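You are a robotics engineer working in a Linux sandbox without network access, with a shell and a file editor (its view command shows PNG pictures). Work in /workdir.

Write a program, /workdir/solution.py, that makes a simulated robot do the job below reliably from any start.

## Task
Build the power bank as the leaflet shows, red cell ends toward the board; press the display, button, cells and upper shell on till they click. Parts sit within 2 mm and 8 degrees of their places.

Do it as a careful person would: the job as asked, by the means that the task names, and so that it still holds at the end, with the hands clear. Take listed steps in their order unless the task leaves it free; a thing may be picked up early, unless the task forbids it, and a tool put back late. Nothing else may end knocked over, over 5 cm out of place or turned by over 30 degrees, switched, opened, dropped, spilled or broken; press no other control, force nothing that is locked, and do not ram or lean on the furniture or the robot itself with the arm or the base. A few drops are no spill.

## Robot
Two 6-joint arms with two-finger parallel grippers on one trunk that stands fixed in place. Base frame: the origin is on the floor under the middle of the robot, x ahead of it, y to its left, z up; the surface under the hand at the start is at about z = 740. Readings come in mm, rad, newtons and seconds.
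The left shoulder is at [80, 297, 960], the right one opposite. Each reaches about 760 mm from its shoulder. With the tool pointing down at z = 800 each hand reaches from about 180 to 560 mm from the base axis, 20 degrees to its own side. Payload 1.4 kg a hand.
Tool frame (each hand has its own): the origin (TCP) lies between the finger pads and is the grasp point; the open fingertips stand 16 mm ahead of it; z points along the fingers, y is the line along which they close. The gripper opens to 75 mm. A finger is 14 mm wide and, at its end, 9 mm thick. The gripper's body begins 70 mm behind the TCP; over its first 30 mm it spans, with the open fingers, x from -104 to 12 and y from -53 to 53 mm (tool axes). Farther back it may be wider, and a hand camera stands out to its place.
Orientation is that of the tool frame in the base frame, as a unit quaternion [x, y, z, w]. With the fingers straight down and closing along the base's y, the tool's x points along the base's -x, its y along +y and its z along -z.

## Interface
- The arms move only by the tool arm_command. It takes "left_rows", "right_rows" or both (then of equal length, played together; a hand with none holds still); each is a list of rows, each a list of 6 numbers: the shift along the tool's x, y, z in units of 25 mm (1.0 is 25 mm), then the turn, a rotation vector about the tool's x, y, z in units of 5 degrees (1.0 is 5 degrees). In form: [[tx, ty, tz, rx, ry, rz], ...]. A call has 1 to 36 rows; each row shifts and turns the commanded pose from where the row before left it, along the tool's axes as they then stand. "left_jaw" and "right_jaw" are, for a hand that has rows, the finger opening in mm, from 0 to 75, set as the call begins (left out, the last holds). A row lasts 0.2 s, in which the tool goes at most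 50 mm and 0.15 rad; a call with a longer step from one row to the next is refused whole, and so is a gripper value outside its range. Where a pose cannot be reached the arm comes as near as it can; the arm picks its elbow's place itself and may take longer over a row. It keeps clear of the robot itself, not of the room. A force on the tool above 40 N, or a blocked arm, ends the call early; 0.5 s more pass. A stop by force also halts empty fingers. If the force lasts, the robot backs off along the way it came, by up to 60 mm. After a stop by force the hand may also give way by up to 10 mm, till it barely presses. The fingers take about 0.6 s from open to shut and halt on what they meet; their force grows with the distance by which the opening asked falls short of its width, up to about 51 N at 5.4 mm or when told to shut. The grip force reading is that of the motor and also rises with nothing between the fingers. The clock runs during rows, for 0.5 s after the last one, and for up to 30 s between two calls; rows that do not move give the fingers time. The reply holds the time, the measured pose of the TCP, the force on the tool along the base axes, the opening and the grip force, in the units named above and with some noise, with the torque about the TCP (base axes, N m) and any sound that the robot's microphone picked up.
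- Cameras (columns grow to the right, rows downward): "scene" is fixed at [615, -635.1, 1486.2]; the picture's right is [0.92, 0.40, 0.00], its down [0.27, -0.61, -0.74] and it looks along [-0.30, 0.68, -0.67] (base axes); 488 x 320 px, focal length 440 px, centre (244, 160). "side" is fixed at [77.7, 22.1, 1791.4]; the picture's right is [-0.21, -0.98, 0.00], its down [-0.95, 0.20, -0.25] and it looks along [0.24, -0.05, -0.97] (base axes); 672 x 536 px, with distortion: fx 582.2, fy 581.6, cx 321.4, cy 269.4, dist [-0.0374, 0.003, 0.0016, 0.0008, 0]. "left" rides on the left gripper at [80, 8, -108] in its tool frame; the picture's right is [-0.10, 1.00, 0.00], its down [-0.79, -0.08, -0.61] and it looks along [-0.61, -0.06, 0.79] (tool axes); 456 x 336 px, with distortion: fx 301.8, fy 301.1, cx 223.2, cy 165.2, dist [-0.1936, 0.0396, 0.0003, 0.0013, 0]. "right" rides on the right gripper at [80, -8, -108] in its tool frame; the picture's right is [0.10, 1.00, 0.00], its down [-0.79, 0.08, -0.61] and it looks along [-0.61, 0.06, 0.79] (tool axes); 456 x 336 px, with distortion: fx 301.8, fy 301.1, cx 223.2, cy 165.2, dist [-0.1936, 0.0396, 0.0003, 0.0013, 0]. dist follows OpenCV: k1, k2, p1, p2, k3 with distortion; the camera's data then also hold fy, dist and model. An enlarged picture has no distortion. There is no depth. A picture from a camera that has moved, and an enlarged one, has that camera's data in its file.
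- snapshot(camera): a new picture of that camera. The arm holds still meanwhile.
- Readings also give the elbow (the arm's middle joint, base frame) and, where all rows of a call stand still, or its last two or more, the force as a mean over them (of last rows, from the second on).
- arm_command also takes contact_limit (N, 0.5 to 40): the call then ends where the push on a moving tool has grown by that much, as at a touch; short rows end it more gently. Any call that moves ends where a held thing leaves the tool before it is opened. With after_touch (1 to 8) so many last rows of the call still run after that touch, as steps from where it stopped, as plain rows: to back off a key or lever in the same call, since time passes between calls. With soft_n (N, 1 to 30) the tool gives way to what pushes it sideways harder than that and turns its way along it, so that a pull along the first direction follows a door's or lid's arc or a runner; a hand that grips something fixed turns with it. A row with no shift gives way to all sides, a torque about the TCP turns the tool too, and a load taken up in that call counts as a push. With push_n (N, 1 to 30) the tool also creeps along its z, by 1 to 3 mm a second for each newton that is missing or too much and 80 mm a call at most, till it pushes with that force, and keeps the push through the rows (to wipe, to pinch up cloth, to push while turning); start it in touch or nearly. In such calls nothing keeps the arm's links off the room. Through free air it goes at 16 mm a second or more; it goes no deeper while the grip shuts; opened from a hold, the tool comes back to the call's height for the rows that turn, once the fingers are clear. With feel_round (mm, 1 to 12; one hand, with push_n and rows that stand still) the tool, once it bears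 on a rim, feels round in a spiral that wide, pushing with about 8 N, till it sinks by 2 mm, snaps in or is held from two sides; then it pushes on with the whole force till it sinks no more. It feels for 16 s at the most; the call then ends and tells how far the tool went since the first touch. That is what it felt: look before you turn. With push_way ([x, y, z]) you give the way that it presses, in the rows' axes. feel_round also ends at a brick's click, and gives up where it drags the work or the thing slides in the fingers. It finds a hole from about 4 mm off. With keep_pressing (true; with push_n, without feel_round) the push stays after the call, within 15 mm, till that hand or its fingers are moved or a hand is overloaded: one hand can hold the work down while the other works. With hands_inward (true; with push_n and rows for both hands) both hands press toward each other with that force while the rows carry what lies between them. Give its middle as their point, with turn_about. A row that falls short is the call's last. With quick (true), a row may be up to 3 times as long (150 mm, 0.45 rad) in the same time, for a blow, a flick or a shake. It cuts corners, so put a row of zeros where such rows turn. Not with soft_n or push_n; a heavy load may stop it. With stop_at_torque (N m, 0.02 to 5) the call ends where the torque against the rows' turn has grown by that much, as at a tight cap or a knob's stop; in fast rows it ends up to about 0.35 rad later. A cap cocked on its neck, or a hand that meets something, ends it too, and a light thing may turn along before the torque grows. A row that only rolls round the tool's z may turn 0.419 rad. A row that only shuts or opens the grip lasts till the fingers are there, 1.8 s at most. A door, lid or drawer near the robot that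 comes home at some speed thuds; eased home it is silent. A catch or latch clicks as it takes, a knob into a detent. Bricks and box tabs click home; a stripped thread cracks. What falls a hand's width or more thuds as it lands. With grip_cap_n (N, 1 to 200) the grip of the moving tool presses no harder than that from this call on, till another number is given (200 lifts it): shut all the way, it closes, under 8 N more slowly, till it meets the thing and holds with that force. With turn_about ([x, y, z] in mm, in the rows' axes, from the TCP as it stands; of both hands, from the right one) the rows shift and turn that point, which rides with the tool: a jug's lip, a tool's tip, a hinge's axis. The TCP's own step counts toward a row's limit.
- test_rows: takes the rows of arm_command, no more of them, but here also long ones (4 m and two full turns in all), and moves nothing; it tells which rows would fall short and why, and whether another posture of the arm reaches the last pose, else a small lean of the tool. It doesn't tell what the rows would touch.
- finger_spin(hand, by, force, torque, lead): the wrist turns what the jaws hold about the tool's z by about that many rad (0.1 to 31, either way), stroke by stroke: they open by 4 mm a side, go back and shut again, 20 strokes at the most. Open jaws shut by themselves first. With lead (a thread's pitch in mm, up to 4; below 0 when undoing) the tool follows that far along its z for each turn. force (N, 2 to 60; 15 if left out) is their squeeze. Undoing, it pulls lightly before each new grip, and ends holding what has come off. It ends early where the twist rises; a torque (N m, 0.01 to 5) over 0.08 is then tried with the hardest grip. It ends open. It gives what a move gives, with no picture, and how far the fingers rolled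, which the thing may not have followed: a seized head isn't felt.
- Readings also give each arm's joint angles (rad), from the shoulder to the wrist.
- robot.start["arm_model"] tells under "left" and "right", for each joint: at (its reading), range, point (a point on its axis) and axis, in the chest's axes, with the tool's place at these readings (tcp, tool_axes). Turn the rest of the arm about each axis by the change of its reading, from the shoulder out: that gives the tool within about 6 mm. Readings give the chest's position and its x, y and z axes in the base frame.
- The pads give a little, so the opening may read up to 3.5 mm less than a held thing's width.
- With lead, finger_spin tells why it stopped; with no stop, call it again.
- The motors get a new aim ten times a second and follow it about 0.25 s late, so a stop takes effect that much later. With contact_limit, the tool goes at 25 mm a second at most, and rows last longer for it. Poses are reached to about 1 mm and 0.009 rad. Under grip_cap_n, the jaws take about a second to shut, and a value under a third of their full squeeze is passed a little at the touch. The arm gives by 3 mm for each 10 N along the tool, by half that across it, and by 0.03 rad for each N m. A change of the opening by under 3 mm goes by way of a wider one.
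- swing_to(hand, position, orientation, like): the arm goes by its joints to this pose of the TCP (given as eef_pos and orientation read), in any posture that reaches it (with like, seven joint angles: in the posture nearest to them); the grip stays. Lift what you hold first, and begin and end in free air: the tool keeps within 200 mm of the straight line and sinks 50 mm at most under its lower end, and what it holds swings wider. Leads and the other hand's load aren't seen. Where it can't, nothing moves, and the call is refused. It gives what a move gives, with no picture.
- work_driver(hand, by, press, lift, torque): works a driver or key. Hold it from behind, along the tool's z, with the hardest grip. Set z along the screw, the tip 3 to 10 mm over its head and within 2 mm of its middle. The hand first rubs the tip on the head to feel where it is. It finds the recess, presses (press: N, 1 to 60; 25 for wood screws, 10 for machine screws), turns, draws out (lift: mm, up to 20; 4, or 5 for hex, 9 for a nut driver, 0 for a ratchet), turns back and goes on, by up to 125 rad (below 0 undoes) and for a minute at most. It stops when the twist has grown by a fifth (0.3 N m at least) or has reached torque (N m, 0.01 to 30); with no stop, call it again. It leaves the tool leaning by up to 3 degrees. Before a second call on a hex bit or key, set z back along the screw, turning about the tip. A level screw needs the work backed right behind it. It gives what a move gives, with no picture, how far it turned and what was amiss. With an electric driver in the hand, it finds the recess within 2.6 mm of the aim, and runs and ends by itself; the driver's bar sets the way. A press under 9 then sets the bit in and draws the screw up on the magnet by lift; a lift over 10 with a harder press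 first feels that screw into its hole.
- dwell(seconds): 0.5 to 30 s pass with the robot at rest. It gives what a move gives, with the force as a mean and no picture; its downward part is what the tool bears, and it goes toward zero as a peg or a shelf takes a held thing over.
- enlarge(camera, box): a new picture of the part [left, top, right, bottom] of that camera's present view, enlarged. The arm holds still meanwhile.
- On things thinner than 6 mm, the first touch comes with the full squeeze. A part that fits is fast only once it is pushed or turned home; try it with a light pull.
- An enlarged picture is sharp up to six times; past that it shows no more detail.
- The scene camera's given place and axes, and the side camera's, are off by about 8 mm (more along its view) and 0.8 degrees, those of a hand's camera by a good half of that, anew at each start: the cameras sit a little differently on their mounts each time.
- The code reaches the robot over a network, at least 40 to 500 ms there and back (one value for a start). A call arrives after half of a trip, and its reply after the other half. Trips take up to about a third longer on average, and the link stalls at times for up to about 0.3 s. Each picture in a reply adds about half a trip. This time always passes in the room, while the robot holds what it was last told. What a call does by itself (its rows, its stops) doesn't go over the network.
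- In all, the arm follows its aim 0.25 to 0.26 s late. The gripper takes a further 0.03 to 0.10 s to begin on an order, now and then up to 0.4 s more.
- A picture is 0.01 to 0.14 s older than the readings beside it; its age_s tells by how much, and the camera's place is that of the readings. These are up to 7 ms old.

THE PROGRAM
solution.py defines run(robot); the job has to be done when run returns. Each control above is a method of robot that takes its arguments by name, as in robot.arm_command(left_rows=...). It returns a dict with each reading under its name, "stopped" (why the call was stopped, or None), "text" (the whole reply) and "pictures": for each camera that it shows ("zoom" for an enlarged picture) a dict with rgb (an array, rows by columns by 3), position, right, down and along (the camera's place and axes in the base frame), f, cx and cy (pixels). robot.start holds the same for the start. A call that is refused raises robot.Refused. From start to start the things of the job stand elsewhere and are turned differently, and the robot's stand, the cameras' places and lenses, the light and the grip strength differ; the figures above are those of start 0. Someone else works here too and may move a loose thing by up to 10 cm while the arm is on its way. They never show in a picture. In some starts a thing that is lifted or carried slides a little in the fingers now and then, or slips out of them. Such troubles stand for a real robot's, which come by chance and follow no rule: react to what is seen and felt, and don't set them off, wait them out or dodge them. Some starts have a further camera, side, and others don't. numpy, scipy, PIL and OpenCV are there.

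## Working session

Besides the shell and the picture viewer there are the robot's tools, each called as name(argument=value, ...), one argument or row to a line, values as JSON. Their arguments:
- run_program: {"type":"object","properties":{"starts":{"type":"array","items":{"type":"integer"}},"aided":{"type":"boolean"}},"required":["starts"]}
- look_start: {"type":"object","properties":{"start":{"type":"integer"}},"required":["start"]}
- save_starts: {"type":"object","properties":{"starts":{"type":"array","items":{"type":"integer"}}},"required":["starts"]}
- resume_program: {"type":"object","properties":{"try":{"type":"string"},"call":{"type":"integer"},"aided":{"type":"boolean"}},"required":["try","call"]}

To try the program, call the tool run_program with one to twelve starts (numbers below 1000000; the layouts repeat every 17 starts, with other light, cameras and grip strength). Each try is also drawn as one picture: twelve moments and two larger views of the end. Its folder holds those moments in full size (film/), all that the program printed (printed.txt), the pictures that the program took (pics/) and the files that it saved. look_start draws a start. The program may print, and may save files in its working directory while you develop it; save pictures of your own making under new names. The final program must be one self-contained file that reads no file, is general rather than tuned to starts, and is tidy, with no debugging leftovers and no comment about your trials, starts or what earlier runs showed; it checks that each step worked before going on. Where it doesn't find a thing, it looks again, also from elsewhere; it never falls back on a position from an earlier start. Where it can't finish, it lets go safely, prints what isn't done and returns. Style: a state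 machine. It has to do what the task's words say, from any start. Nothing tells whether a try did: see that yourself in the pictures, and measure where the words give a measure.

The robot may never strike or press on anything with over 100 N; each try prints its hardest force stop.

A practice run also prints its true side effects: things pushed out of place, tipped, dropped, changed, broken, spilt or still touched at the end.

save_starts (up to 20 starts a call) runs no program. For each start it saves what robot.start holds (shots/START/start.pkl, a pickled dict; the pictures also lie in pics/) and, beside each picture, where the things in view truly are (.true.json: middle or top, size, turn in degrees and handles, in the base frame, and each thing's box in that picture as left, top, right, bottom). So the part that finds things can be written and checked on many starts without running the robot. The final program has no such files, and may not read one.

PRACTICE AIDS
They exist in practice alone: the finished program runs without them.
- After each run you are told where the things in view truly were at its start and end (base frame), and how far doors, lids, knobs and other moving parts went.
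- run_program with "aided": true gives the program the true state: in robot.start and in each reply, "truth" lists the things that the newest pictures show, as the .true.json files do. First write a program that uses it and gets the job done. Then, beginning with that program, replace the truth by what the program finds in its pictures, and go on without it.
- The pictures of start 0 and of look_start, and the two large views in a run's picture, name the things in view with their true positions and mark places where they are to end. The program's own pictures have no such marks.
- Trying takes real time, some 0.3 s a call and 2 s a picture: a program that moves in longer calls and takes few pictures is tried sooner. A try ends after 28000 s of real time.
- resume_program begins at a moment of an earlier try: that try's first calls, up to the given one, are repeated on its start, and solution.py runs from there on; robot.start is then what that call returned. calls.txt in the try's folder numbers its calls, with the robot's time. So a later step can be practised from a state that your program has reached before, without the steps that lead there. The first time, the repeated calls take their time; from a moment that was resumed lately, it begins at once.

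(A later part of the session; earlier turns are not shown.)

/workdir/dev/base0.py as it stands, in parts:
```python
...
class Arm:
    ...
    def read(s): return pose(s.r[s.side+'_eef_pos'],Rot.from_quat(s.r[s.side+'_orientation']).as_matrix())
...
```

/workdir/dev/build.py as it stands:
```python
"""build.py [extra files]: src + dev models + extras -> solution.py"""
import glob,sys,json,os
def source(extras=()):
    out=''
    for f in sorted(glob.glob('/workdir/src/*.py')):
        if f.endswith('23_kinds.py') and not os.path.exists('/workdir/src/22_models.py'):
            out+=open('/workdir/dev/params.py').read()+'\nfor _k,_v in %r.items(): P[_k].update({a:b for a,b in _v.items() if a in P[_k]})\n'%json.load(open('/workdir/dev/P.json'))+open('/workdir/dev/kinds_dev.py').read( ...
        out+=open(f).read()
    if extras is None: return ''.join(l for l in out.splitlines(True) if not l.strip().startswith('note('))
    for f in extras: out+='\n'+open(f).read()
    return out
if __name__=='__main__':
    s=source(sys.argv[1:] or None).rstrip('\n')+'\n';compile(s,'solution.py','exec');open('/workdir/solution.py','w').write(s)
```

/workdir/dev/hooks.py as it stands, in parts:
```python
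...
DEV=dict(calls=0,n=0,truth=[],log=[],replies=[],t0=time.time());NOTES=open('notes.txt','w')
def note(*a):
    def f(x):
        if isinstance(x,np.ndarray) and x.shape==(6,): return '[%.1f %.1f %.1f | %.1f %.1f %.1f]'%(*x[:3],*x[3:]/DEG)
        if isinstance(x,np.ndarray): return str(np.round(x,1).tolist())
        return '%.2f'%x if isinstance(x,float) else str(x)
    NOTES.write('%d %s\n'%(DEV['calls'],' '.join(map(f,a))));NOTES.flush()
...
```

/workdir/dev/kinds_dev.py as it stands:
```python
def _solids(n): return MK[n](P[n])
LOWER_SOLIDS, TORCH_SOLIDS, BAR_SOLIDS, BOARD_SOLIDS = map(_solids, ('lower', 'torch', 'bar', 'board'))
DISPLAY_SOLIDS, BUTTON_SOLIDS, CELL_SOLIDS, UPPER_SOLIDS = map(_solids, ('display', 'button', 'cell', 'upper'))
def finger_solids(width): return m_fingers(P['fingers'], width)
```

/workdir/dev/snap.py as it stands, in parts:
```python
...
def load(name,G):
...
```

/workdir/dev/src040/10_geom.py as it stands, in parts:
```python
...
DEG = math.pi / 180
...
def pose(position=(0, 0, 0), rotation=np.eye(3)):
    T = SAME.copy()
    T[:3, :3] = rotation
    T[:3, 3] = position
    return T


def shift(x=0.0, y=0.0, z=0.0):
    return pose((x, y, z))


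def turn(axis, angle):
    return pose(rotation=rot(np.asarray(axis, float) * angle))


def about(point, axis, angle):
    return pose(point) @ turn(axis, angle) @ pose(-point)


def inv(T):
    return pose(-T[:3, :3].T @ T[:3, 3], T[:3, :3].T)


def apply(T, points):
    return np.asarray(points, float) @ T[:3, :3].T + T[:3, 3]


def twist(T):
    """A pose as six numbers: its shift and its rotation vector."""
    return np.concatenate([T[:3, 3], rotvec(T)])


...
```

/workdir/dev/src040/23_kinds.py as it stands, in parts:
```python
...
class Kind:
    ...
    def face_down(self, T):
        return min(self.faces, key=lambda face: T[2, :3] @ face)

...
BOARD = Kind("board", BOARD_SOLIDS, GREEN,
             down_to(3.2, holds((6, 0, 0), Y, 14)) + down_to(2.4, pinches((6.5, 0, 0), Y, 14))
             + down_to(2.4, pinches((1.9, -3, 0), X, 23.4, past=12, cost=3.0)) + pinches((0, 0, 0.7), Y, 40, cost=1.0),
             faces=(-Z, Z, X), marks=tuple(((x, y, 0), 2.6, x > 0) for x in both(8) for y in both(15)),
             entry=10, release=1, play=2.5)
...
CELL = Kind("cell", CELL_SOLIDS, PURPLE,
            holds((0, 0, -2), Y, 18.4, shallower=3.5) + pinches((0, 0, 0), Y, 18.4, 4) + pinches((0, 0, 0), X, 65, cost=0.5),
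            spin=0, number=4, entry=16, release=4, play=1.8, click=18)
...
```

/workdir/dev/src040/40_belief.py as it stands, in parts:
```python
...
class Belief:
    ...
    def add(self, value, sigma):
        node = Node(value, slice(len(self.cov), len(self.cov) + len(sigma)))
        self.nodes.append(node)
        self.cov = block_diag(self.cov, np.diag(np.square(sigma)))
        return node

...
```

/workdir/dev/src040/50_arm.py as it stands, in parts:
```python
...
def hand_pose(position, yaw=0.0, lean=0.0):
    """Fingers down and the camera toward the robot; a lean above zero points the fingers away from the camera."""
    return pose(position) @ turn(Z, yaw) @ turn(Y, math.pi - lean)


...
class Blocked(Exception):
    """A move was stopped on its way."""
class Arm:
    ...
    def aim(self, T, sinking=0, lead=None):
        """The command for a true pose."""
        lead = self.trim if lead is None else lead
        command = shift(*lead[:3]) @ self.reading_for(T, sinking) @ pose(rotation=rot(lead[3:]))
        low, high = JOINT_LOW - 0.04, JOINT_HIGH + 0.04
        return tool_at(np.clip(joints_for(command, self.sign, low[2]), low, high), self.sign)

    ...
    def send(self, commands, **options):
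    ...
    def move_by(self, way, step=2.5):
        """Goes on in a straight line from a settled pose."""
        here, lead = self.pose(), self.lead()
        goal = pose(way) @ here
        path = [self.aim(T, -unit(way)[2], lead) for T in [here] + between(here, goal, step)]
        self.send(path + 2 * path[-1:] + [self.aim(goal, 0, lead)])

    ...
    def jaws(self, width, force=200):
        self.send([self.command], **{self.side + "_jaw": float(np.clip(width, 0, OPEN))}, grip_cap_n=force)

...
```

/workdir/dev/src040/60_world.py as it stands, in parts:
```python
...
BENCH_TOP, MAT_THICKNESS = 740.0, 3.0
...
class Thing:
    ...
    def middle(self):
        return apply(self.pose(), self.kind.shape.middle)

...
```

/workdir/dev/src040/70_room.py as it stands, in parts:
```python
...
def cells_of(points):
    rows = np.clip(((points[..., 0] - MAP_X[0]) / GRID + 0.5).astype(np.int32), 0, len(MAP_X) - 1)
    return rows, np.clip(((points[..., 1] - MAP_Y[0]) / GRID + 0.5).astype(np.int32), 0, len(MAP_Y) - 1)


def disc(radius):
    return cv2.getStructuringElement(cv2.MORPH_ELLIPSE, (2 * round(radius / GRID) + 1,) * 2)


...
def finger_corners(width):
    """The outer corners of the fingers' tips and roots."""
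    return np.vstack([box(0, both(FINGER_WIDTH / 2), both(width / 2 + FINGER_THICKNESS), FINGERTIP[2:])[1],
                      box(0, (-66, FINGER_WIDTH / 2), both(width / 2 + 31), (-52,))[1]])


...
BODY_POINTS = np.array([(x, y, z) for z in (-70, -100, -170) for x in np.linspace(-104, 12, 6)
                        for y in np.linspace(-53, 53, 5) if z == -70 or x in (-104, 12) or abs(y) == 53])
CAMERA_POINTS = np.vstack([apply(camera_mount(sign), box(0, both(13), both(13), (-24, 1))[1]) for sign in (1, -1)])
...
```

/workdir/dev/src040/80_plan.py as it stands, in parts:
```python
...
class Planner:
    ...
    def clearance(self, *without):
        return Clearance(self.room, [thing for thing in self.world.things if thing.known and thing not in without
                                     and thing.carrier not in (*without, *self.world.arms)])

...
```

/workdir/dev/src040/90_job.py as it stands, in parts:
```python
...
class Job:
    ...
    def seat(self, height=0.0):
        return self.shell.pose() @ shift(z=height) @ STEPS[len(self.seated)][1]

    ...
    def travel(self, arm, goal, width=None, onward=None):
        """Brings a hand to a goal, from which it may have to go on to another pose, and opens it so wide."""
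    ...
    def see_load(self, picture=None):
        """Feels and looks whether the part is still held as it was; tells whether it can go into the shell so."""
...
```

```bash
cd /workdir; cat > dev/t60.py <<'E'
import glob,pickle,numpy as np,os
for d in sorted(glob.glob('runs/0[2-4]*_*')):
    if not os.path.exists(d+'/replies.pkl') or not os.path.exists(d+'/printed.txt') or 'left the tool' not in open(d+'/printed.txt').read(): continue
    start,R=pickle.load(open(d+'/replies.pkl','rb'))
    grip={}
    for i,(n,k,r) in enumerate(R):
        if n!='arm_command': continue
        for s in('left','right'):
            if k.get(s+'_jaw')==0: grip[s]=(i,np.array(r[s+'_eef_pos']),r['time_s'],r[s+'_width'])
            if s+'_rows' in k and 'left the tool' in (r['stopped'] or ''):
                g=grip[s];p=np.array(r[s+'_eef_pos'])
                print(d[5:],i,'calls since grip',i-g[0],'t %.1f'%(r['time_s']-g[2]),'w %.1f'%g[3],'moved',(p-g[1]).round(),'z',p[2],'rows',len(k[s+'_rows']),r['stopped'][11:17])
E
python3 dev/t60.py
```

```text
021_start53 591 calls since grip 4 t 5.4 w 17.8 moved [-1. 15. 43.] z 805.0 rows 35 row 7 
021_start67 672 calls since grip 1 t 3.3 w 17.4 moved [-2. -2. 23.] z 785.5 rows 10 row 10
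027_start125 285 calls since grip 1 t 3.7 w 13.1 moved [-0. -1. 23.] z 787.4 rows 11 row 11
027_start131 375 calls since grip 5 t 12.1 w 17.4 moved [-213. -241.   50.] z 811.4 rows 19 row 19
027_start132 243 calls since grip 1 t 1.9 w 22.2 moved [ 3. -1.  6.] z 760.1 rows 11 row 6 
027_start132 276 calls since grip 5 t 11.3 w 22.2 moved [144. 192.  54.] z 809.3 rows 20 row 14
029_start136 660 calls since grip 4 t 7.1 w 17.5 moved [-121. -112.   38.] z 804.3 rows 12 row 9 
029_start136 709 calls since grip 4 t 5.3 w 17.3 moved [-30. -46.  40.] z 799.2 rows 19 row 7 
029_start143 479 calls since grip 2 t 5.6 w 17.6 moved [-2.  1. 29.] z 793.3 rows 7 row 7 
029_start144 755 calls since grip 4 t 8.8 w 64.5 moved [ 35. -84.  46.] z 810.4 rows 18 row 8 
029_start144 777 calls since grip 4 t 7.5 w 17.5 moved [ 8. -9. 49.] z 805.2 rows 36 row 7 
029_start144 936 calls since grip 4 t 6.9 w 48.3 moved [82. 99. 48.] z 808.3 rows 10 row 9 
030_start9 157 calls since grip 4 t 6.5 w 17.4 moved [-23. 128.  57.] z 816.8 rows 9 row 9 
031_start9 304 calls since grip 1 t 2.8 w 17.5 moved [-0. -1. 23.] z 786.4 rows 11 row 10
031_start9 450 calls since grip 4 t 8.5 w 64.7 moved [106. -80.  38.] z 805.8 rows 9 row 9 
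032_start197 370 calls since grip 15 t 35.9 w 17.4 moved [ -55. -109.   50.] z 810.0 rows 22 row 14
032_start198 507 calls since grip 4 t 7.9 w 17.5 moved [-96.  88.  38.] z 801.4 rows 20 row 12
036_start207 423 calls since grip 1 t 3.2 w 17.6 moved [-1.  1. 22.] z 787.6 rows 11 row 11
036_start208 577 calls since grip 5 t 11.0 w 64.0 moved [-120.  111.   34.] z 792.3 rows 14 row 9 
036_start208 743 calls since grip 4 t 7.3 w 17.5 moved [120. -35.  60.] z 819.8 rows 11 row 11
037_start220 622 calls since grip 1 t 2.5 w 48.5 moved [ 3.  2. 28.] z 790.1 rows 11 row 10
037_start225 576 calls since grip 5 t 9.4 w 17.1 moved [-112.   -4.   51.] z 806.5 rows 21 row 9 
040_start229 834 calls since grip 4 t 6.6 w 48.4 moved [  54. -169.   51.] z 814.2 rows 13 row 13
040_start230 437 calls since grip 5 t 9.6 w 17.5 moved [-50.  72.  35.] z 800.4 rows 21 row 12
040_start232 248 calls since grip 5 t 9.4 w 39.3 moved [-96.  74.  39.] z 798.7 rows 20 row 13
```

```bash
cd /workdir; cat > dev/flip.py <<'E'
# ---- provoke a board that lands upside down ----
STEPS=(STEPS[2],)
_carry=Job.carry
def carry(self):
    thing,arm=self.move.thing,self.move.arm
    if thing.kind is BOARD and BOARD.face_down(self.move.origin) is not BOARD.faces[0]: DEV['tumbled']=True
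    if thing.kind is not BOARD or DEV.get('tumbled') or DEV.get('drops',0)>=4: return _carry(self)
    DEV['drops']=DEV.get('drops',0)+1
    self.see_load()
    c=self.planner.clearance();P=[];pts=np.vstack([CAMERA_POINTS,BODY_POINTS,finger_corners(40),apply(thing.node.value,thing.kind.shape.corners)])
    far=cv2.dilate(c.tops,disc(60))>0
    spots=[p for p in itertools.product(range(300,480,30),range(0,260*arm.sign,30*arm.sign)) if not far[cells_of(np.array(p,float))]] or [(380,100*arm.sign)]
    for yaw,lean,tilt in itertools.product(range(-180,180,30),range(-100,101,20),range(-100,101,20)):
        T=hand_pose((0,0,0),yaw*DEG,lean*DEG)@turn(X,tilt*DEG)
        z=BENCH_TOP+30-apply(T,pts)[:,2].min()
        P+=[shift(*p,z)@T for p in spots[::1+len(spots)//8]]
    P=np.array(P);B=P@thing.node.value
    cost=c.cost(arm,P,14)-2*(1+P[:,2,2])+10*B[:,2,2]+(B[:,2,3]-BENCH_TOP)/20
    for k in np.argsort(cost)[:30:3]:
        try: self.travel(arm,P[k]);break
        except NoWay: self.planner.failures.pop()
    note('DROP',thing.pose()[2,2],thing.middle())
    arm.jaws(arm.width+14);arm.move_by(30*Z,10);arm.jaws(0)
    thing.node.value=inv(arm.pose())@shift(z=-30)@thing.pose()
    raise Blocked('provoked')
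Job.carry=carry
DEV['cap']=700
E
python3 dev/build.py dev/hooks.py dev/flip.py
```

```text
(no output)
```

run_program(
  starts=[1,2,3,9,10,14],
)

```text
start 1: the program ran to its end; ended at 482 s after 292 calls; force stops 0; side effects: none; picture: runs/041_start1/film.png
truly, at the start (base frame, mm): white lower shell middle [349.0, -147.0, 747.0], turned -82.0 degrees; black contact bar middle [502.0, 121.0, 751.0], turned -130.0 degrees; yellow torch module middle [544.0, 15.0, 751.0], turned -92.0 degrees; green charger board middle [604.0, -37.0, 746.0], turned -24.0 degrees; blue charge display middle [598.0, 15.0, 749.0], turned 51.0 degrees; red button cap middle [548.0, 122.0, 751.0], turned -168.0 degrees; purple cell middle [369.0, 188.0, 749.0], turned -71.0 degrees; purple cell middle [382.0, 56.0, 749.0], turned -103.0 degrees; purple cell middle [422.0, 193.0, 749.0], turned -91.0 degrees; purple cell middle [313.0, 126.0, 749.0], turned -104.0 degrees; grey upper shell middle [417.0, 357.0, 748.0], turned 21.0 degrees; red test lead middle [370.0, -410.0, 743.0]; red banana plug middle [480.0, -378.0, 745.0], turned -90.0 degrees
truly, at the end (base frame, mm): white lower shell middle [349.0, -147.0, 747.0], turned -82.0 degrees; black contact bar middle [502.0, 121.0, 751.0], turned -130.0 degrees; yellow torch module middle [544.0, 15.0, 751.0], turned -92.0 degrees; green charger board middle [360.0, -222.0, 749.0], turned -82.0 degrees; blue charge display middle [598.0, 15.0, 749.0], turned 51.0 degrees; red button cap middle [548.0, 122.0, 751.0], turned -168.0 degrees; purple cell middle [369.0, 188.0, 749.0], turned -71.0 degrees; purple cell middle [382.0, 56.0, 749.0], turned -103.0 degrees; purple cell middle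 [422.0, 193.0, 749.0], turned -91.0 degrees; purple cell middle [313.0, 126.0, 749.0], turned -104.0 degrees; grey upper shell middle [417.0, 357.0, 748.0], turned 21.0 degrees; red test lead middle [371.0, -405.0, 743.0]
Interrupted: provoked
The power bank is built.

start 2: the program ran to its end; ended at 403 s after 252 calls; force stops 0; side effects: none; picture: runs/041_start2/film.png
truly, at the start (base frame, mm): white lower shell middle [315.0, 25.0, 747.0], turned -90.0 degrees; black contact bar middle [371.0, -212.0, 748.0], turned -145.0 degrees; yellow torch module middle [345.0, -143.0, 748.0], turned 169.0 degrees; green charger board middle [487.0, -149.0, 747.0], turned 101.0 degrees; blue charge display middle [509.0, 67.0, 750.0], turned -28.0 degrees; red button cap middle [574.0, -143.0, 748.0], turned 50.0 degrees; purple cell middle [388.0, 109.0, 752.0], turned 2.0 degrees; purple cell middle [486.0, -68.0, 752.0], turned -109.0 degrees; purple cell middle [361.0, -18.0, 749.0], turned -110.0 degrees; purple cell middle [264.0, -138.0, 749.0], turned -56.0 degrees; grey upper shell middle [284.0, 285.0, 748.0], turned -68.0 degrees; black banana plug middle [430.0, -508.0, 745.0], turned -90.0 degrees; red banana plug middle [429.0, -442.0, 745.0], turned -90.0 degrees; red test lead middle [320.0, -410.0, 743.0]; red banana plug middle [429.0, -378.0, 745.0], turned -90.0 degrees; wiring chart middle [774.0, -610.0, 873.0], turned -90.0 degrees
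truly, at the end (base frame, mm): white lower shell middle [313.0, 25.0, 747.0], turned -90.0 degrees; black contact bar middle [371.0, -212.0, 748.0], turned -145.0 degrees; yellow torch module middle [345.0, -143.0, 748.0], turned 169.0 degrees; green charger board middle [313.0, -51.0, 749.0], turned -90.0 degrees; blue charge display middle [509.0, 67.0, 750.0], turned -28.0 degrees; red button cap middle [574.0, -143.0, 748.0], turned 50.0 degrees; purple cell middle [388.0, 109.0, 752.0], turned 2.0 degrees; purple cell middle [486.0, -68.0, 752.0], turned -109.0 degrees; purple cell middle [361.0, -18.0, 749.0], turned -110.0 degrees; purple cell middle [264.0, -138.0, 749.0], turned -56.0 degrees; grey upper shell middle [284.0, 285.0, 748.0], turned -68.0 degrees; red test lead middle [320.0, -410.0, 743.0]; red banana plug middle [429.0, -378.0, 745.0], turned -90.0 degrees
Interrupted: provoked
Interrupted: provoked
Interrupted: provoked
Interrupted: provoked
The power bank is built.

start 3: the program ran to its end; ended at 654 s after 358 calls; force stops 0; side effects: none; picture: runs/041_start3/film.png
truly, at the start (base frame, mm): white lower shell middle [306.0, 31.0, 747.0], turned 90.0 degrees; black contact bar middle [277.0, -243.0, 748.0], turned -81.0 degrees; yellow torch module middle [456.0, -238.0, 748.0], turned -101.0 degrees; green charger board middle [243.0, 76.0, 744.0], turned -87.0 degrees; blue charge display middle [273.0, -109.0, 747.0], turned -74.0 degrees; red button cap middle [391.0, -38.0, 751.0], turned -22.0 degrees; purple cell middle [247.0, 182.0, 749.0], turned 37.0 degrees; purple cell middle [447.0, 66.0, 752.0], turned -70.0 degrees; purple cell middle [465.0, -42.0, 752.0], turned 19.0 degrees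; purple cell middle [536.0, 234.0, 752.0], turned 93.0 degrees; grey upper shell middle [331.0, 304.0, 748.0], turned 93.0 degrees; red banana plug middle [429.0, -378.0, 745.0], turned -90.0 degrees; red test lead middle [320.0, -410.0, 743.0]; red banana plug middle [429.0, -442.0, 745.0], turned -90.0 degrees; leaflet middle [706.0, 80.0, 873.0], turned -86.0 degrees
truly, at the end (base frame, mm): white lower shell middle [307.0, 31.0, 747.0], turned 89.0 degrees; black contact bar middle [277.0, -243.0, 748.0], turned -81.0 degrees; yellow torch module middle [456.0, -238.0, 748.0], turned -101.0 degrees; green charger board middle [307.0, 107.0, 749.0], turned 90.0 degrees; blue charge display middle [273.0, -109.0, 747.0], turned -74.0 degrees; red button cap middle [391.0, -38.0, 751.0], turned -22.0 degrees; purple cell middle [247.0, 182.0, 749.0], turned 37.0 degrees; purple cell middle [447.0, 66.0, 752.0], turned -70.0 degrees; purple cell middle [465.0, -42.0, 752.0], turned 19.0 degrees; purple cell middle [536.0, 234.0, 752.0], turned 93.0 degrees; grey upper shell middle [331.0, 304.0, 748.0], turned 93.0 degrees; red test lead middle [320.0, -410.0, 743.0]; red banana plug middle [429.0, -378.0, 745.0], turned -90.0 degrees
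Interrupted: provoked
Interrupted: provoked
Interrupted: provoked
Interrupted: provoked
The power bank is built.

start 9: the program ran to its end; ended at 669 s after 382 calls; force stops 0; side effects: none; picture: runs/041_start9/film.png
truly, at the start (base frame, mm): white lower shell middle [300.0, 45.0, 747.0], turned 121.0 degrees; black contact bar middle [502.0, -288.0, 748.0], turned -160.0 degrees; yellow torch module middle [498.0, 103.0, 751.0], turned -92.0 degrees; green charger board middle [446.0, -47.0, 747.0], turned -14.0 degrees; blue charge display middle [511.0, 207.0, 750.0], turned -73.0 degrees; red button cap middle [424.0, -312.0, 748.0], turned -39.0 degrees; purple cell middle [449.0, -118.0, 752.0], turned 21.0 degrees; purple cell middle [483.0, 49.0, 752.0], turned 68.0 degrees; purple cell middle [239.0, 251.0, 749.0], turned -140.0 degrees; purple cell middle [473.0, 144.0, 752.0], turned 32.0 degrees; grey upper shell middle [337.0, 312.0, 748.0], turned -89.0 degrees; red test lead middle [320.0, -410.0, 743.0]; red banana plug middle [429.0, -378.0, 745.0], turned -90.0 degrees; red banana plug middle [429.0, -442.0, 745.0], turned -90.0 degrees; black banana plug middle [430.0, -508.0, 745.0], turned -90.0 degrees
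truly, at the end (base frame, mm): white lower shell middle [299.0, 46.0, 747.0], turned 121.0 degrees; black contact bar middle [502.0, -288.0, 748.0], turned -160.0 degrees; yellow torch module middle [498.0, 103.0, 751.0], turned -92.0 degrees; green charger board middle [260.0, 112.0, 749.0], turned 120.0 degrees; blue charge display middle [511.0, 207.0, 750.0], turned -73.0 degrees; red button cap middle [424.0, -312.0, 748.0], turned -39.0 degrees; purple cell middle [449.0, -118.0, 752.0], turned 21.0 degrees; purple cell middle [483.0, 49.0, 752.0], turned 68.0 degrees; purple cell middle [239.0, 251.0, 749.0], turned -140.0 degrees; purple cell middle [473.0, 144.0, 752.0], turned 32.0 degrees; grey upper shell middle [337.0, 312.0, 748.0], turned -89.0 degrees; red test lead middle [320.0, -410.0, 743.0]; red banana plug middle [429.0, -378.0, 745.0], turned -90.0 degrees
Interrupted: provoked
Interrupted: provoked
Interrupted: provoked
Interrupted: provoked
The power bank is built.

start 10: the program ran to its end; ended at 429 s after 295 calls; force stops 0; side effects: none; picture: runs/041_start10/film.png
truly, at the start (base frame, mm): white lower shell middle [339.0, -6.0, 747.0], turned -1.0 degrees; black contact bar middle [547.0, 93.0, 751.0], turned -178.0 degrees; yellow torch module middle [405.0, 158.0, 748.0], turned -10.0 degrees; green charger board middle [322.0, 67.0, 744.0], turned 76.0 degrees; blue charge display middle [349.0, -78.0, 747.0], turned -58.0 degrees; red button cap middle [513.0, 39.0, 751.0], turned -163.0 degrees; purple cell middle [290.0, 291.0, 749.0], turned -73.0 degrees; purple cell middle [463.0, 314.0, 749.0], turned -28.0 degrees; purple cell middle [333.0, 171.0, 749.0], turned -75.0 degrees; purple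 cell middle [448.0, -181.0, 752.0], turned -6.0 degrees; grey upper shell middle [353.0, 340.0, 748.0], turned 89.0 degrees; red test lead middle [370.0, -410.0, 743.0]
truly, at the end (base frame, mm): white lower shell middle [339.0, -6.0, 747.0], turned -2.0 degrees; black contact bar middle [547.0, 93.0, 751.0], turned -178.0 degrees; yellow torch module middle [405.0, 158.0, 748.0], turned -10.0 degrees; green charger board middle [414.0, -8.0, 749.0], turned -2.0 degrees; blue charge display middle [349.0, -78.0, 747.0], turned -58.0 degrees; red button cap middle [513.0, 39.0, 751.0], turned -163.0 degrees; purple cell middle [290.0, 291.0, 749.0], turned -73.0 degrees; purple cell middle [463.0, 314.0, 749.0], turned -28.0 degrees; purple cell middle [333.0, 171.0, 749.0], turned -75.0 degrees; purple cell middle [448.0, -181.0, 752.0], turned -6.0 degrees; grey upper shell middle [353.0, 340.0, 748.0], turned 89.0 degrees; red test lead middle [370.0, -410.0, 743.0]
Interrupted: provoked
Interrupted: provoked
Interrupted: provoked
Interrupted: provoked
The power bank is built.

start 14: the program ran to its end; ended at 461 s after 278 calls; force stops 0; side effects: none; picture: runs/041_start14/film.png
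truly, at the start (base frame, mm): white lower shell middle [277.0, 0.0, 747.0], turned -75.0 degrees; black contact bar middle [465.0, -266.0, 748.0], turned 173.0 degrees; yellow torch module middle [327.0, -134.0, 748.0], turned -68.0 degrees; green charger board middle [457.0, -31.0, 747.0], turned -139.0 degrees; blue charge display middle [324.0, -251.0, 747.0], turned 149.0 degrees; red button cap middle [470.0, 275.0, 748.0], turned -52.0 degrees; purple cell middle [510.0, 177.0, 752.0], turned 91.0 degrees; purple cell middle [462.0, -115.0, 752.0], turned 168.0 degrees; purple cell middle [534.0, 236.0, 752.0], turned -2.0 degrees; purple cell middle [414.0, 328.0, 749.0], turned 106.0 degrees; grey upper shell middle [306.0, 238.0, 748.0], turned 67.0 degrees; red banana plug middle [430.0, -378.0, 745.0], turned -90.0 degrees; red test lead middle [320.0, -410.0, 743.0]; leaflet middle [691.0, 32.0, 873.0], turned -90.0 degrees
truly, at the end (base frame, mm): white lower shell middle [276.0, 0.0, 747.0], turned -76.0 degrees; black contact bar middle [465.0, -266.0, 748.0], turned 173.0 degrees; yellow torch module middle [327.0, -134.0, 748.0], turned -68.0 degrees; green charger board middle [295.0, -73.0, 749.0], turned -76.0 degrees; blue charge display middle [324.0, -251.0, 747.0], turned 149.0 degrees; red button cap middle [470.0, 275.0, 748.0], turned -52.0 degrees; purple cell middle [510.0, 177.0, 752.0], turned 91.0 degrees; purple cell middle [462.0, -115.0, 752.0], turned 168.0 degrees; purple cell middle [534.0, 236.0, 752.0], turned -2.0 degrees; purple cell middle [414.0, 328.0, 749.0], turned 106.0 degrees; grey upper shell middle [306.0, 238.0, 748.0], turned 67.0 degrees; red test lead middle [320.0, -410.0, 743.0]; red banana plug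 middle [430.0, -378.0, 745.0], turned -90.0 degrees
Interrupted: provoked
Interrupted: provoked
The power bank is built.
```

```bash
cd /workdir; for d in runs/041_*; do echo == $d; grep -E "MOVE|DROP|rec board.* True|set aside|INSPECT|UNSEEN board|REPLY" $d/notes.txt | awk '$1>60' | cut -c1-130; done
```

```text
== runs/041_start1
121 MOVE board right r False 15.14
125   rec board True 0.74 0.90 187 1.00 [605.5, -41.2, 745.5] [-0.0, -0.0, -1.0]
138 UNSEEN board 0.46 53 [-7.2 -4.1 -3.2 | 1.7 -5.0 -1.4]
142 DROP -0.22 [452.7, -225.7, 829.1]
164   rec board True 1.24 0.88 68 0.82 [339.4, -339.4, 744.6] [0.0, 0.0, 1.0]
165   rec board True 1.23 0.88 68 0.80 [339.4, -339.4, 744.7] [0.0, 0.0, 1.0]
165 MOVE board right 58 False 24.70
169   rec board True 1.33 0.98 134 1.00 [339.0, -340.1, 744.6] [0.0, 0.0, 1.0]
195   rec board True 1.30 0.94 128 1.00 [444.5, -231.5, 744.2] [0.0, 0.0, 1.0]
195 set aside True [0.4 2.5 -0.0 | 0.0 0.0 -0.0]
195 MOVE board right 67 False 18.68
199   rec board True 0.90 0.95 160 1.00 [444.6, -231.8, 744.2] [0.0, 0.0, 1.0]
221   rec board True 0.49 0.96 193 1.00 [442.0, -221.4, 754.5] [1.0, 0.0, 0.0]
221   rec board* True 0.55 0.89 137 1.00 [442.0, -221.8, 754.4] [1.0, 0.0, 0.0]
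221 set aside True [-0.1 1.9 -0.6 | -0.3 0.0 -0.0]
221 MOVE board right 17 False 9.36
226   rec board True 0.85 0.95 252 1.00 [442.0, -222.4, 753.8] [1.0, 0.0, 0.0]
252   rec board True 0.53 0.88 234 1.00 [289.7, -279.5, 744.5] [-0.0, -0.0, -1.0]
252   rec board* True 0.53 0.89 234 1.00 [289.7, -279.6, 744.5] [-0.0, -0.0, -1.0]
252 set aside True [-1.3 1.0 0.0 | -0.0 0.0 0.4]
252 MOVE board right 1 True 2.00
257   rec board True 0.87 0.98 283 1.00 [289.5, -279.3, 744.1] [-0.0, -0.0, -1.0]
289 INSPECT board 0.63 [-0.3 0.4 0.2 | 0.2 -0.2 -0.2] False
== runs/041_start10
87 MOVE board right 2 True 4.56
96   rec board True 0.90 0.97 269 1.00 [327.4, 68.9, 744.3] [-0.0, -0.0, -1.0]
98 UNSEEN board 0.00 0 [0.0 -0.0 0.0 | -0.0 -0.0 0.0]
98 MOVE board right 2 True 7.56
102 UNSEEN board 0.07 15 [7.9 11.4 0.9 | 0.3 -0.3 1.9]
105   rec board True 0.88 0.96 158 1.00 [279.5, 85.2, 745.2] [-0.0, -0.0, -1.0]
105 MOVE board right 2 True 4.56
109   rec board True 0.90 0.98 273 1.00 [279.3, 86.0, 744.5] [-0.0, -0.0, -1.0]
123 DROP 0.18 [292.1, -193.9, 810.4]
137   rec board True 0.80 0.95 135 1.00 [323.0, -173.5, 744.7] [-0.0, -0.0, -1.0]
137 MOVE board right 2 True 4.56
142   rec board True 0.91 0.98 274 1.00 [323.5, -172.8, 744.2] [-0.0, -0.0, -1.0]
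152 DROP 0.18 [292.3, -193.6, 808.9]
168   rec board True 0.81 0.95 124 1.00 [294.2, -180.8, 743.8] [-0.0, -0.0, -1.0]
181 MOVE board right 0 True 6.53
189   rec board True 0.89 0.94 238 1.00 [294.6, -181.4, 744.2] [-0.0, -0.0, -1.0]
202 DROP 0.18 [295.8, -194.1, 812.4]
208 UNSEEN board 0.25 45 [8.7 1.1 -11.8 | 0.6 -6.5 0.9]
209 UNSEEN board 0.36 47 [7.5 1.8 -9.3 | 0.4 -8.2 1.1]
212 DROP 0.18 [294.9, -195.1, 795.3]
226   rec board True 0.62 0.87 157 0.98 [268.9, -183.9, 744.6] [-0.0, -0.0, -1.0]
226   rec board* True 0.62 0.89 161 0.98 [268.9, -183.8, 744.6] [-0.0, -0.0, -1.0]
227   rec board True 0.63 0.86 159 0.98 [269.0, -184.0, 744.6] [-0.0, -0.0, -1.0]
227   rec board* True 0.63 0.88 161 0.98 [269.0, -183.8, 744.5] [-0.0, -0.0, -1.0]
227 MOVE board right 8 False 8.70
232   rec board True 0.79 0.92 233 1.00 [269.0, -183.6, 744.7] [-0.0, -0.0, -1.0]
261   rec board True 0.87 0.94 240 1.00 [436.1, -240.5, 744.2] [-0.0, -0.0, -1.0]
261 set aside True [-1.5 0.1 0.0 | 0.0 0.0 -0.2]
261 MOVE board right 2 True 4.56
266   rec board True 0.86 0.97 263 1.00 [436.2, -239.7, 744.3] [-0.0, -0.0, -1.0]
292 INSPECT board 0.77 [-0.8 -0.4 0.2 | 0.0 0.2 -0.5] False
== runs/041_start14
123 MOVE board right 3 True 4.56
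131   rec board True 0.84 0.97 273 1.00 [454.9, -29.0, 746.7] [-0.0, -0.0, -1.0]
145 DROP 0.17 [467.3, -24.4, 810.2]
153   rec board True 0.74 0.94 133 1.00 [479.1, -25.1, 745.4] [-0.0, -0.0, -1.0]
153   rec board* True 0.74 0.94 134 1.00 [479.1, -25.1, 745.4] [-0.0, -0.0, -1.0]
153 MOVE board right 5 False 6.40
158   rec board True 0.84 0.98 267 1.00 [477.5, -27.1, 747.2] [-0.0, -0.0, -1.0]
172 DROP 0.07 [393.3, -162.7, 816.4]
180   rec board True 0.88 0.98 94 1.00 [393.5, -177.9, 750.4] [0.0, 0.0, 1.0]
180 MOVE board right 62 False 23.56
198 UNSEEN board 0.44 45 [-0.1 0.0 0.0 | -0.0 0.1 0.1]
199 UNSEEN board 0.44 31 [-0.1 -0.0 0.1 | -0.0 0.0 0.1]
207 UNSEEN board 0.37 60 [4.6 1.7 -18.3 | 0.8 0.3 -0.2]
207   rec board True 0.85 0.97 241 1.00 [355.5, -26.0, 744.5] [-0.0, -0.0, -1.0]
207 set aside True [13.6 0.3 -16.3 | 0.1 -90.1 -0.1]
207 MOVE board left 1 False 6.00
215   rec board True 0.84 0.94 268 1.00 [354.2, -28.7, 744.8] [-0.0, -0.0, -1.0]
240   rec board True 0.87 0.96 262 1.00 [363.9, -29.6, 744.6] [-0.0, -0.0, -1.0]
240 set aside True [-2.1 1.7 0.0 | 0.0 -0.2 0.6]
240 MOVE board right 1 True 2.00
248   rec board True 0.89 0.97 274 1.00 [364.3, -28.9, 744.3] [-0.0, -0.0, -1.0]
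275 INSPECT board 0.91 [-0.8 0.4 -0.2 | -0.2 0.1 -0.4] False
== runs/041_start2
114 MOVE board right 1 True 2.75
119   rec board True 0.80 0.91 262 1.00 [491.7, -151.2, 747.4] [-0.0, -0.0, -1.0]
134 DROP 0.18 [467.2, -211.6, 808.0]
142   rec board True 0.84 0.92 116 1.00 [485.1, -219.5, 744.4] [-0.0, -0.0, -1.0]
142 MOVE board right 1 True 2.78
147   rec board True 0.90 0.99 292 1.00 [485.9, -223.8, 744.8] [-0.0, -0.0, -1.0]
160 DROP 0.18 [467.7, -211.9, 812.2]
168   rec board True 0.83 0.95 117 1.00 [482.5, -223.0, 743.8] [-0.0, -0.0, -1.0]
168 MOVE board right 1 True 2.78
173   rec board True 0.91 0.98 282 1.00 [483.8, -225.0, 744.8] [-0.0, -0.0, -1.0]
183 DROP 0.18 [462.0, -168.3, 808.4]
191   rec board True 0.70 0.81 106 1.00 [476.8, -154.2, 744.2] [-0.0, -0.0, -1.0]
191   rec board* True 0.74 0.79 97 1.00 [479.0, -152.9, 742.3] [-0.0, -0.0, -1.0]
191 MOVE board right 1 True 2.75
196   rec board True 0.82 0.91 270 1.00 [473.6, -153.3, 747.0] [-0.0, -0.0, -1.0]
209 DROP 0.18 [465.5, -213.4, 808.9]
217   rec board True 0.84 0.96 122 1.00 [478.2, -228.5, 744.9] [-0.0, -0.0, -1.0]
217 MOVE board right 1 True 2.75
222   rec board True 0.91 0.99 287 1.00 [479.8, -229.7, 744.3] [-0.0, -0.0, -1.0]
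249 INSPECT board 0.49 [-0.5 0.3 -0.4 | -0.2 0.2 0.4] False
== runs/041_start3
107 MOVE board left 8 False 6.54
128 DROP 0.07 [424.0, 191.7, 811.0]
149   rec board True 0.83 0.96 180 1.00 [419.6, 202.0, 748.5] [-0.0, -0.0, -1.0]
149 MOVE board left 0 False 6.00
154   rec board True 0.84 0.97 259 1.00 [420.9, 201.7, 747.2] [-0.0, -0.0, -1.0]
166 DROP 0.17 [463.9, 192.7, 809.8]
174   rec board True 0.78 0.92 157 1.00 [482.4, 189.9, 746.9] [-0.0, -0.0, -1.0]
174 MOVE board left 2 False 6.13
179   rec board True 0.84 0.95 254 1.00 [482.3, 190.8, 747.7] [-0.0, -0.0, -1.0]
196 DROP 0.18 [452.9, 162.6, 809.5]
204   rec board True 0.84 0.77 112 1.00 [459.2, 141.4, 744.2] [-0.0, -0.0, -1.0]
204   rec board* True 0.84 0.77 112 1.00 [459.3, 141.4, 744.1] [-0.0, -0.0, -1.0]
204 MOVE board left 0 False 6.01
209   rec board True 0.84 0.87 224 1.00 [458.5, 143.5, 747.6] [-0.0, -0.0, -1.0]
220 DROP 0.17 [461.5, 191.9, 809.5]
228   rec board True 1.28 0.99 68 1.00 [518.1, 177.2, 745.1] [0.0, 0.0, 1.0]
228 MOVE board left r False 26.46
233   rec board True 1.26 0.98 123 1.00 [515.9, 178.3, 746.2] [0.0, 0.0, 1.0]
261   rec board True 0.76 0.78 100 1.00 [443.4, 283.8, 744.0] [0.0, 0.0, 1.0]
261   rec board* True 0.54 0.62 80 1.00 [440.9, 284.8, 742.4] [0.0, 0.0, 1.0]
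261 set aside True [1.5 2.9 -0.0 | -0.1 0.0 0.3]
261 MOVE board left 67 False 18.51
290 set aside True [-0.0 0.5 0.3 | -0.1 -0.1 0.0]
290 MOVE board left 17 False 9.31
295   rec board True 0.83 0.92 245 1.00 [364.1, 144.6, 753.7] [1.0, 0.0, 0.0]
308 MOVE board right 17 False 11.87
317 UNSEEN board 0.24 45 [-2.0 -4.7 -2.3 | -2.0 0.9 -0.1]
317   rec board True 0.85 0.92 159 1.00 [376.8, 157.5, 747.7] [-0.0, -0.0, -1.0]
317 MOVE board left 1 True 2.01
326   rec board True 0.88 0.92 255 1.00 [379.1, 154.0, 745.8] [-0.0, -0.0, -1.0]
355 INSPECT board 0.37 [0.0 0.3 -0.1 | -0.0 0.3 0.2] False
== runs/041_start9
124 MOVE board right 18 False 7.82
129   rec board True 0.79 0.95 252 1.00 [446.8, -44.6, 746.5] [-0.0, -0.0, -1.0]
141 DROP 0.18 [447.9, -192.5, 809.0]
149   rec board True 0.78 0.95 125 1.00 [478.1, -185.9, 745.3] [-0.0, -0.0, -1.0]
149 MOVE board right 4 False 8.17
154   rec board True 0.80 0.86 238 1.00 [475.3, -183.6, 746.7] [-0.0, -0.0, -1.0]
154   rec board* True 0.80 0.86 238 1.00 [475.3, -183.6, 746.8] [-0.0, -0.0, -1.0]
169 DROP -0.27 [299.8, -194.1, 866.4]
170 REPLY None ['heard: thud']
206   rec board True 0.86 0.97 176 1.00 [301.7, -234.1, 747.4] [-0.0, -0.0, -1.0]
206 MOVE board right 3 False 7.82
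211   rec board True 0.86 0.95 252 1.00 [302.7, -234.9, 744.4] [-0.0, -0.0, -1.0]
224 DROP -0.07 [297.1, -190.7, 854.5]
225 REPLY None ['heard: thud']
250   rec board True 0.84 0.94 162 1.00 [301.1, -294.7, 746.2] [-0.0, -0.0, -1.0]
250 MOVE board right 3 False 7.81
255   rec board True 0.87 0.96 251 1.00 [301.7, -295.5, 744.2] [-0.0, -0.0, -1.0]
270 DROP -0.06 [298.1, -193.9, 852.8]
271 REPLY None ['heard: thud']
295   rec board True 0.81 0.94 134 0.93 [295.2, -287.2, 746.5] [-0.0, -0.0, -1.0]
295 MOVE board right 18 False 7.86
300   rec board True 0.91 0.98 270 1.00 [295.9, -288.2, 744.5] [-0.0, -0.0, -1.0]
325   rec board True 0.91 0.98 273 1.00 [354.1, 112.5, 744.4] [-0.0, -0.0, -1.0]
325 set aside True [0.7 0.2 0.0 | 0.1 0.1 0.6]
325 MOVE board left 1 True 3.68
333   rec board True 0.72 0.88 247 1.00 [354.2, 110.1, 744.3] [-0.0, -0.0, -1.0]
333   rec board* True 0.72 0.88 245 1.00 [354.2, 110.1, 744.3] [-0.0, -0.0, -1.0]
379 INSPECT board 0.75 [0.1 0.0 1.1 | 0.1 -0.9 -0.2] False
```

```bash
cd /workdir; cat > dev/onto.py <<'E'
# ---- provoke parts that fall on the shell ----
STEPS=(STEPS[1],STEPS[2])+STEPS[5:]
_insert=Job.insert
def insert(self):
    thing,arm,n=self.move.thing,self.move.arm,len(self.seated)
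    rng=DEV.setdefault('rng',np.random.default_rng(int(abs(self.robot.start['left_eef_pos'][0]*1000))))
    if n in DEV.setdefault('done',{0}): return _insert(self)
    DEV['done'].add(n)
    if thing.kind is CELL and rng.random()<0.3: return _insert(self)
    T=shift(*rng.normal(0,14,2),-rng.uniform(0,20))@arm.pose()
    T=about(T[:3,3],Z,rng.normal(0,0.25))@T
    arm.send([arm.aim(T)]*2)
    note('DROP',thing.kind.name,twist(inv(self.seat())@thing.pose()))
    arm.jaws(arm.width+12);arm.move_by(25*Z,10);arm.jaws(0)
    thing.node.value=inv(arm.pose())@shift(z=-25)@thing.pose()
    raise Blocked('provoked')
Job.insert=insert
DEV['cap']=1500
E
python3 dev/build.py dev/hooks.py dev/onto.py
```

```text
(no output)
```

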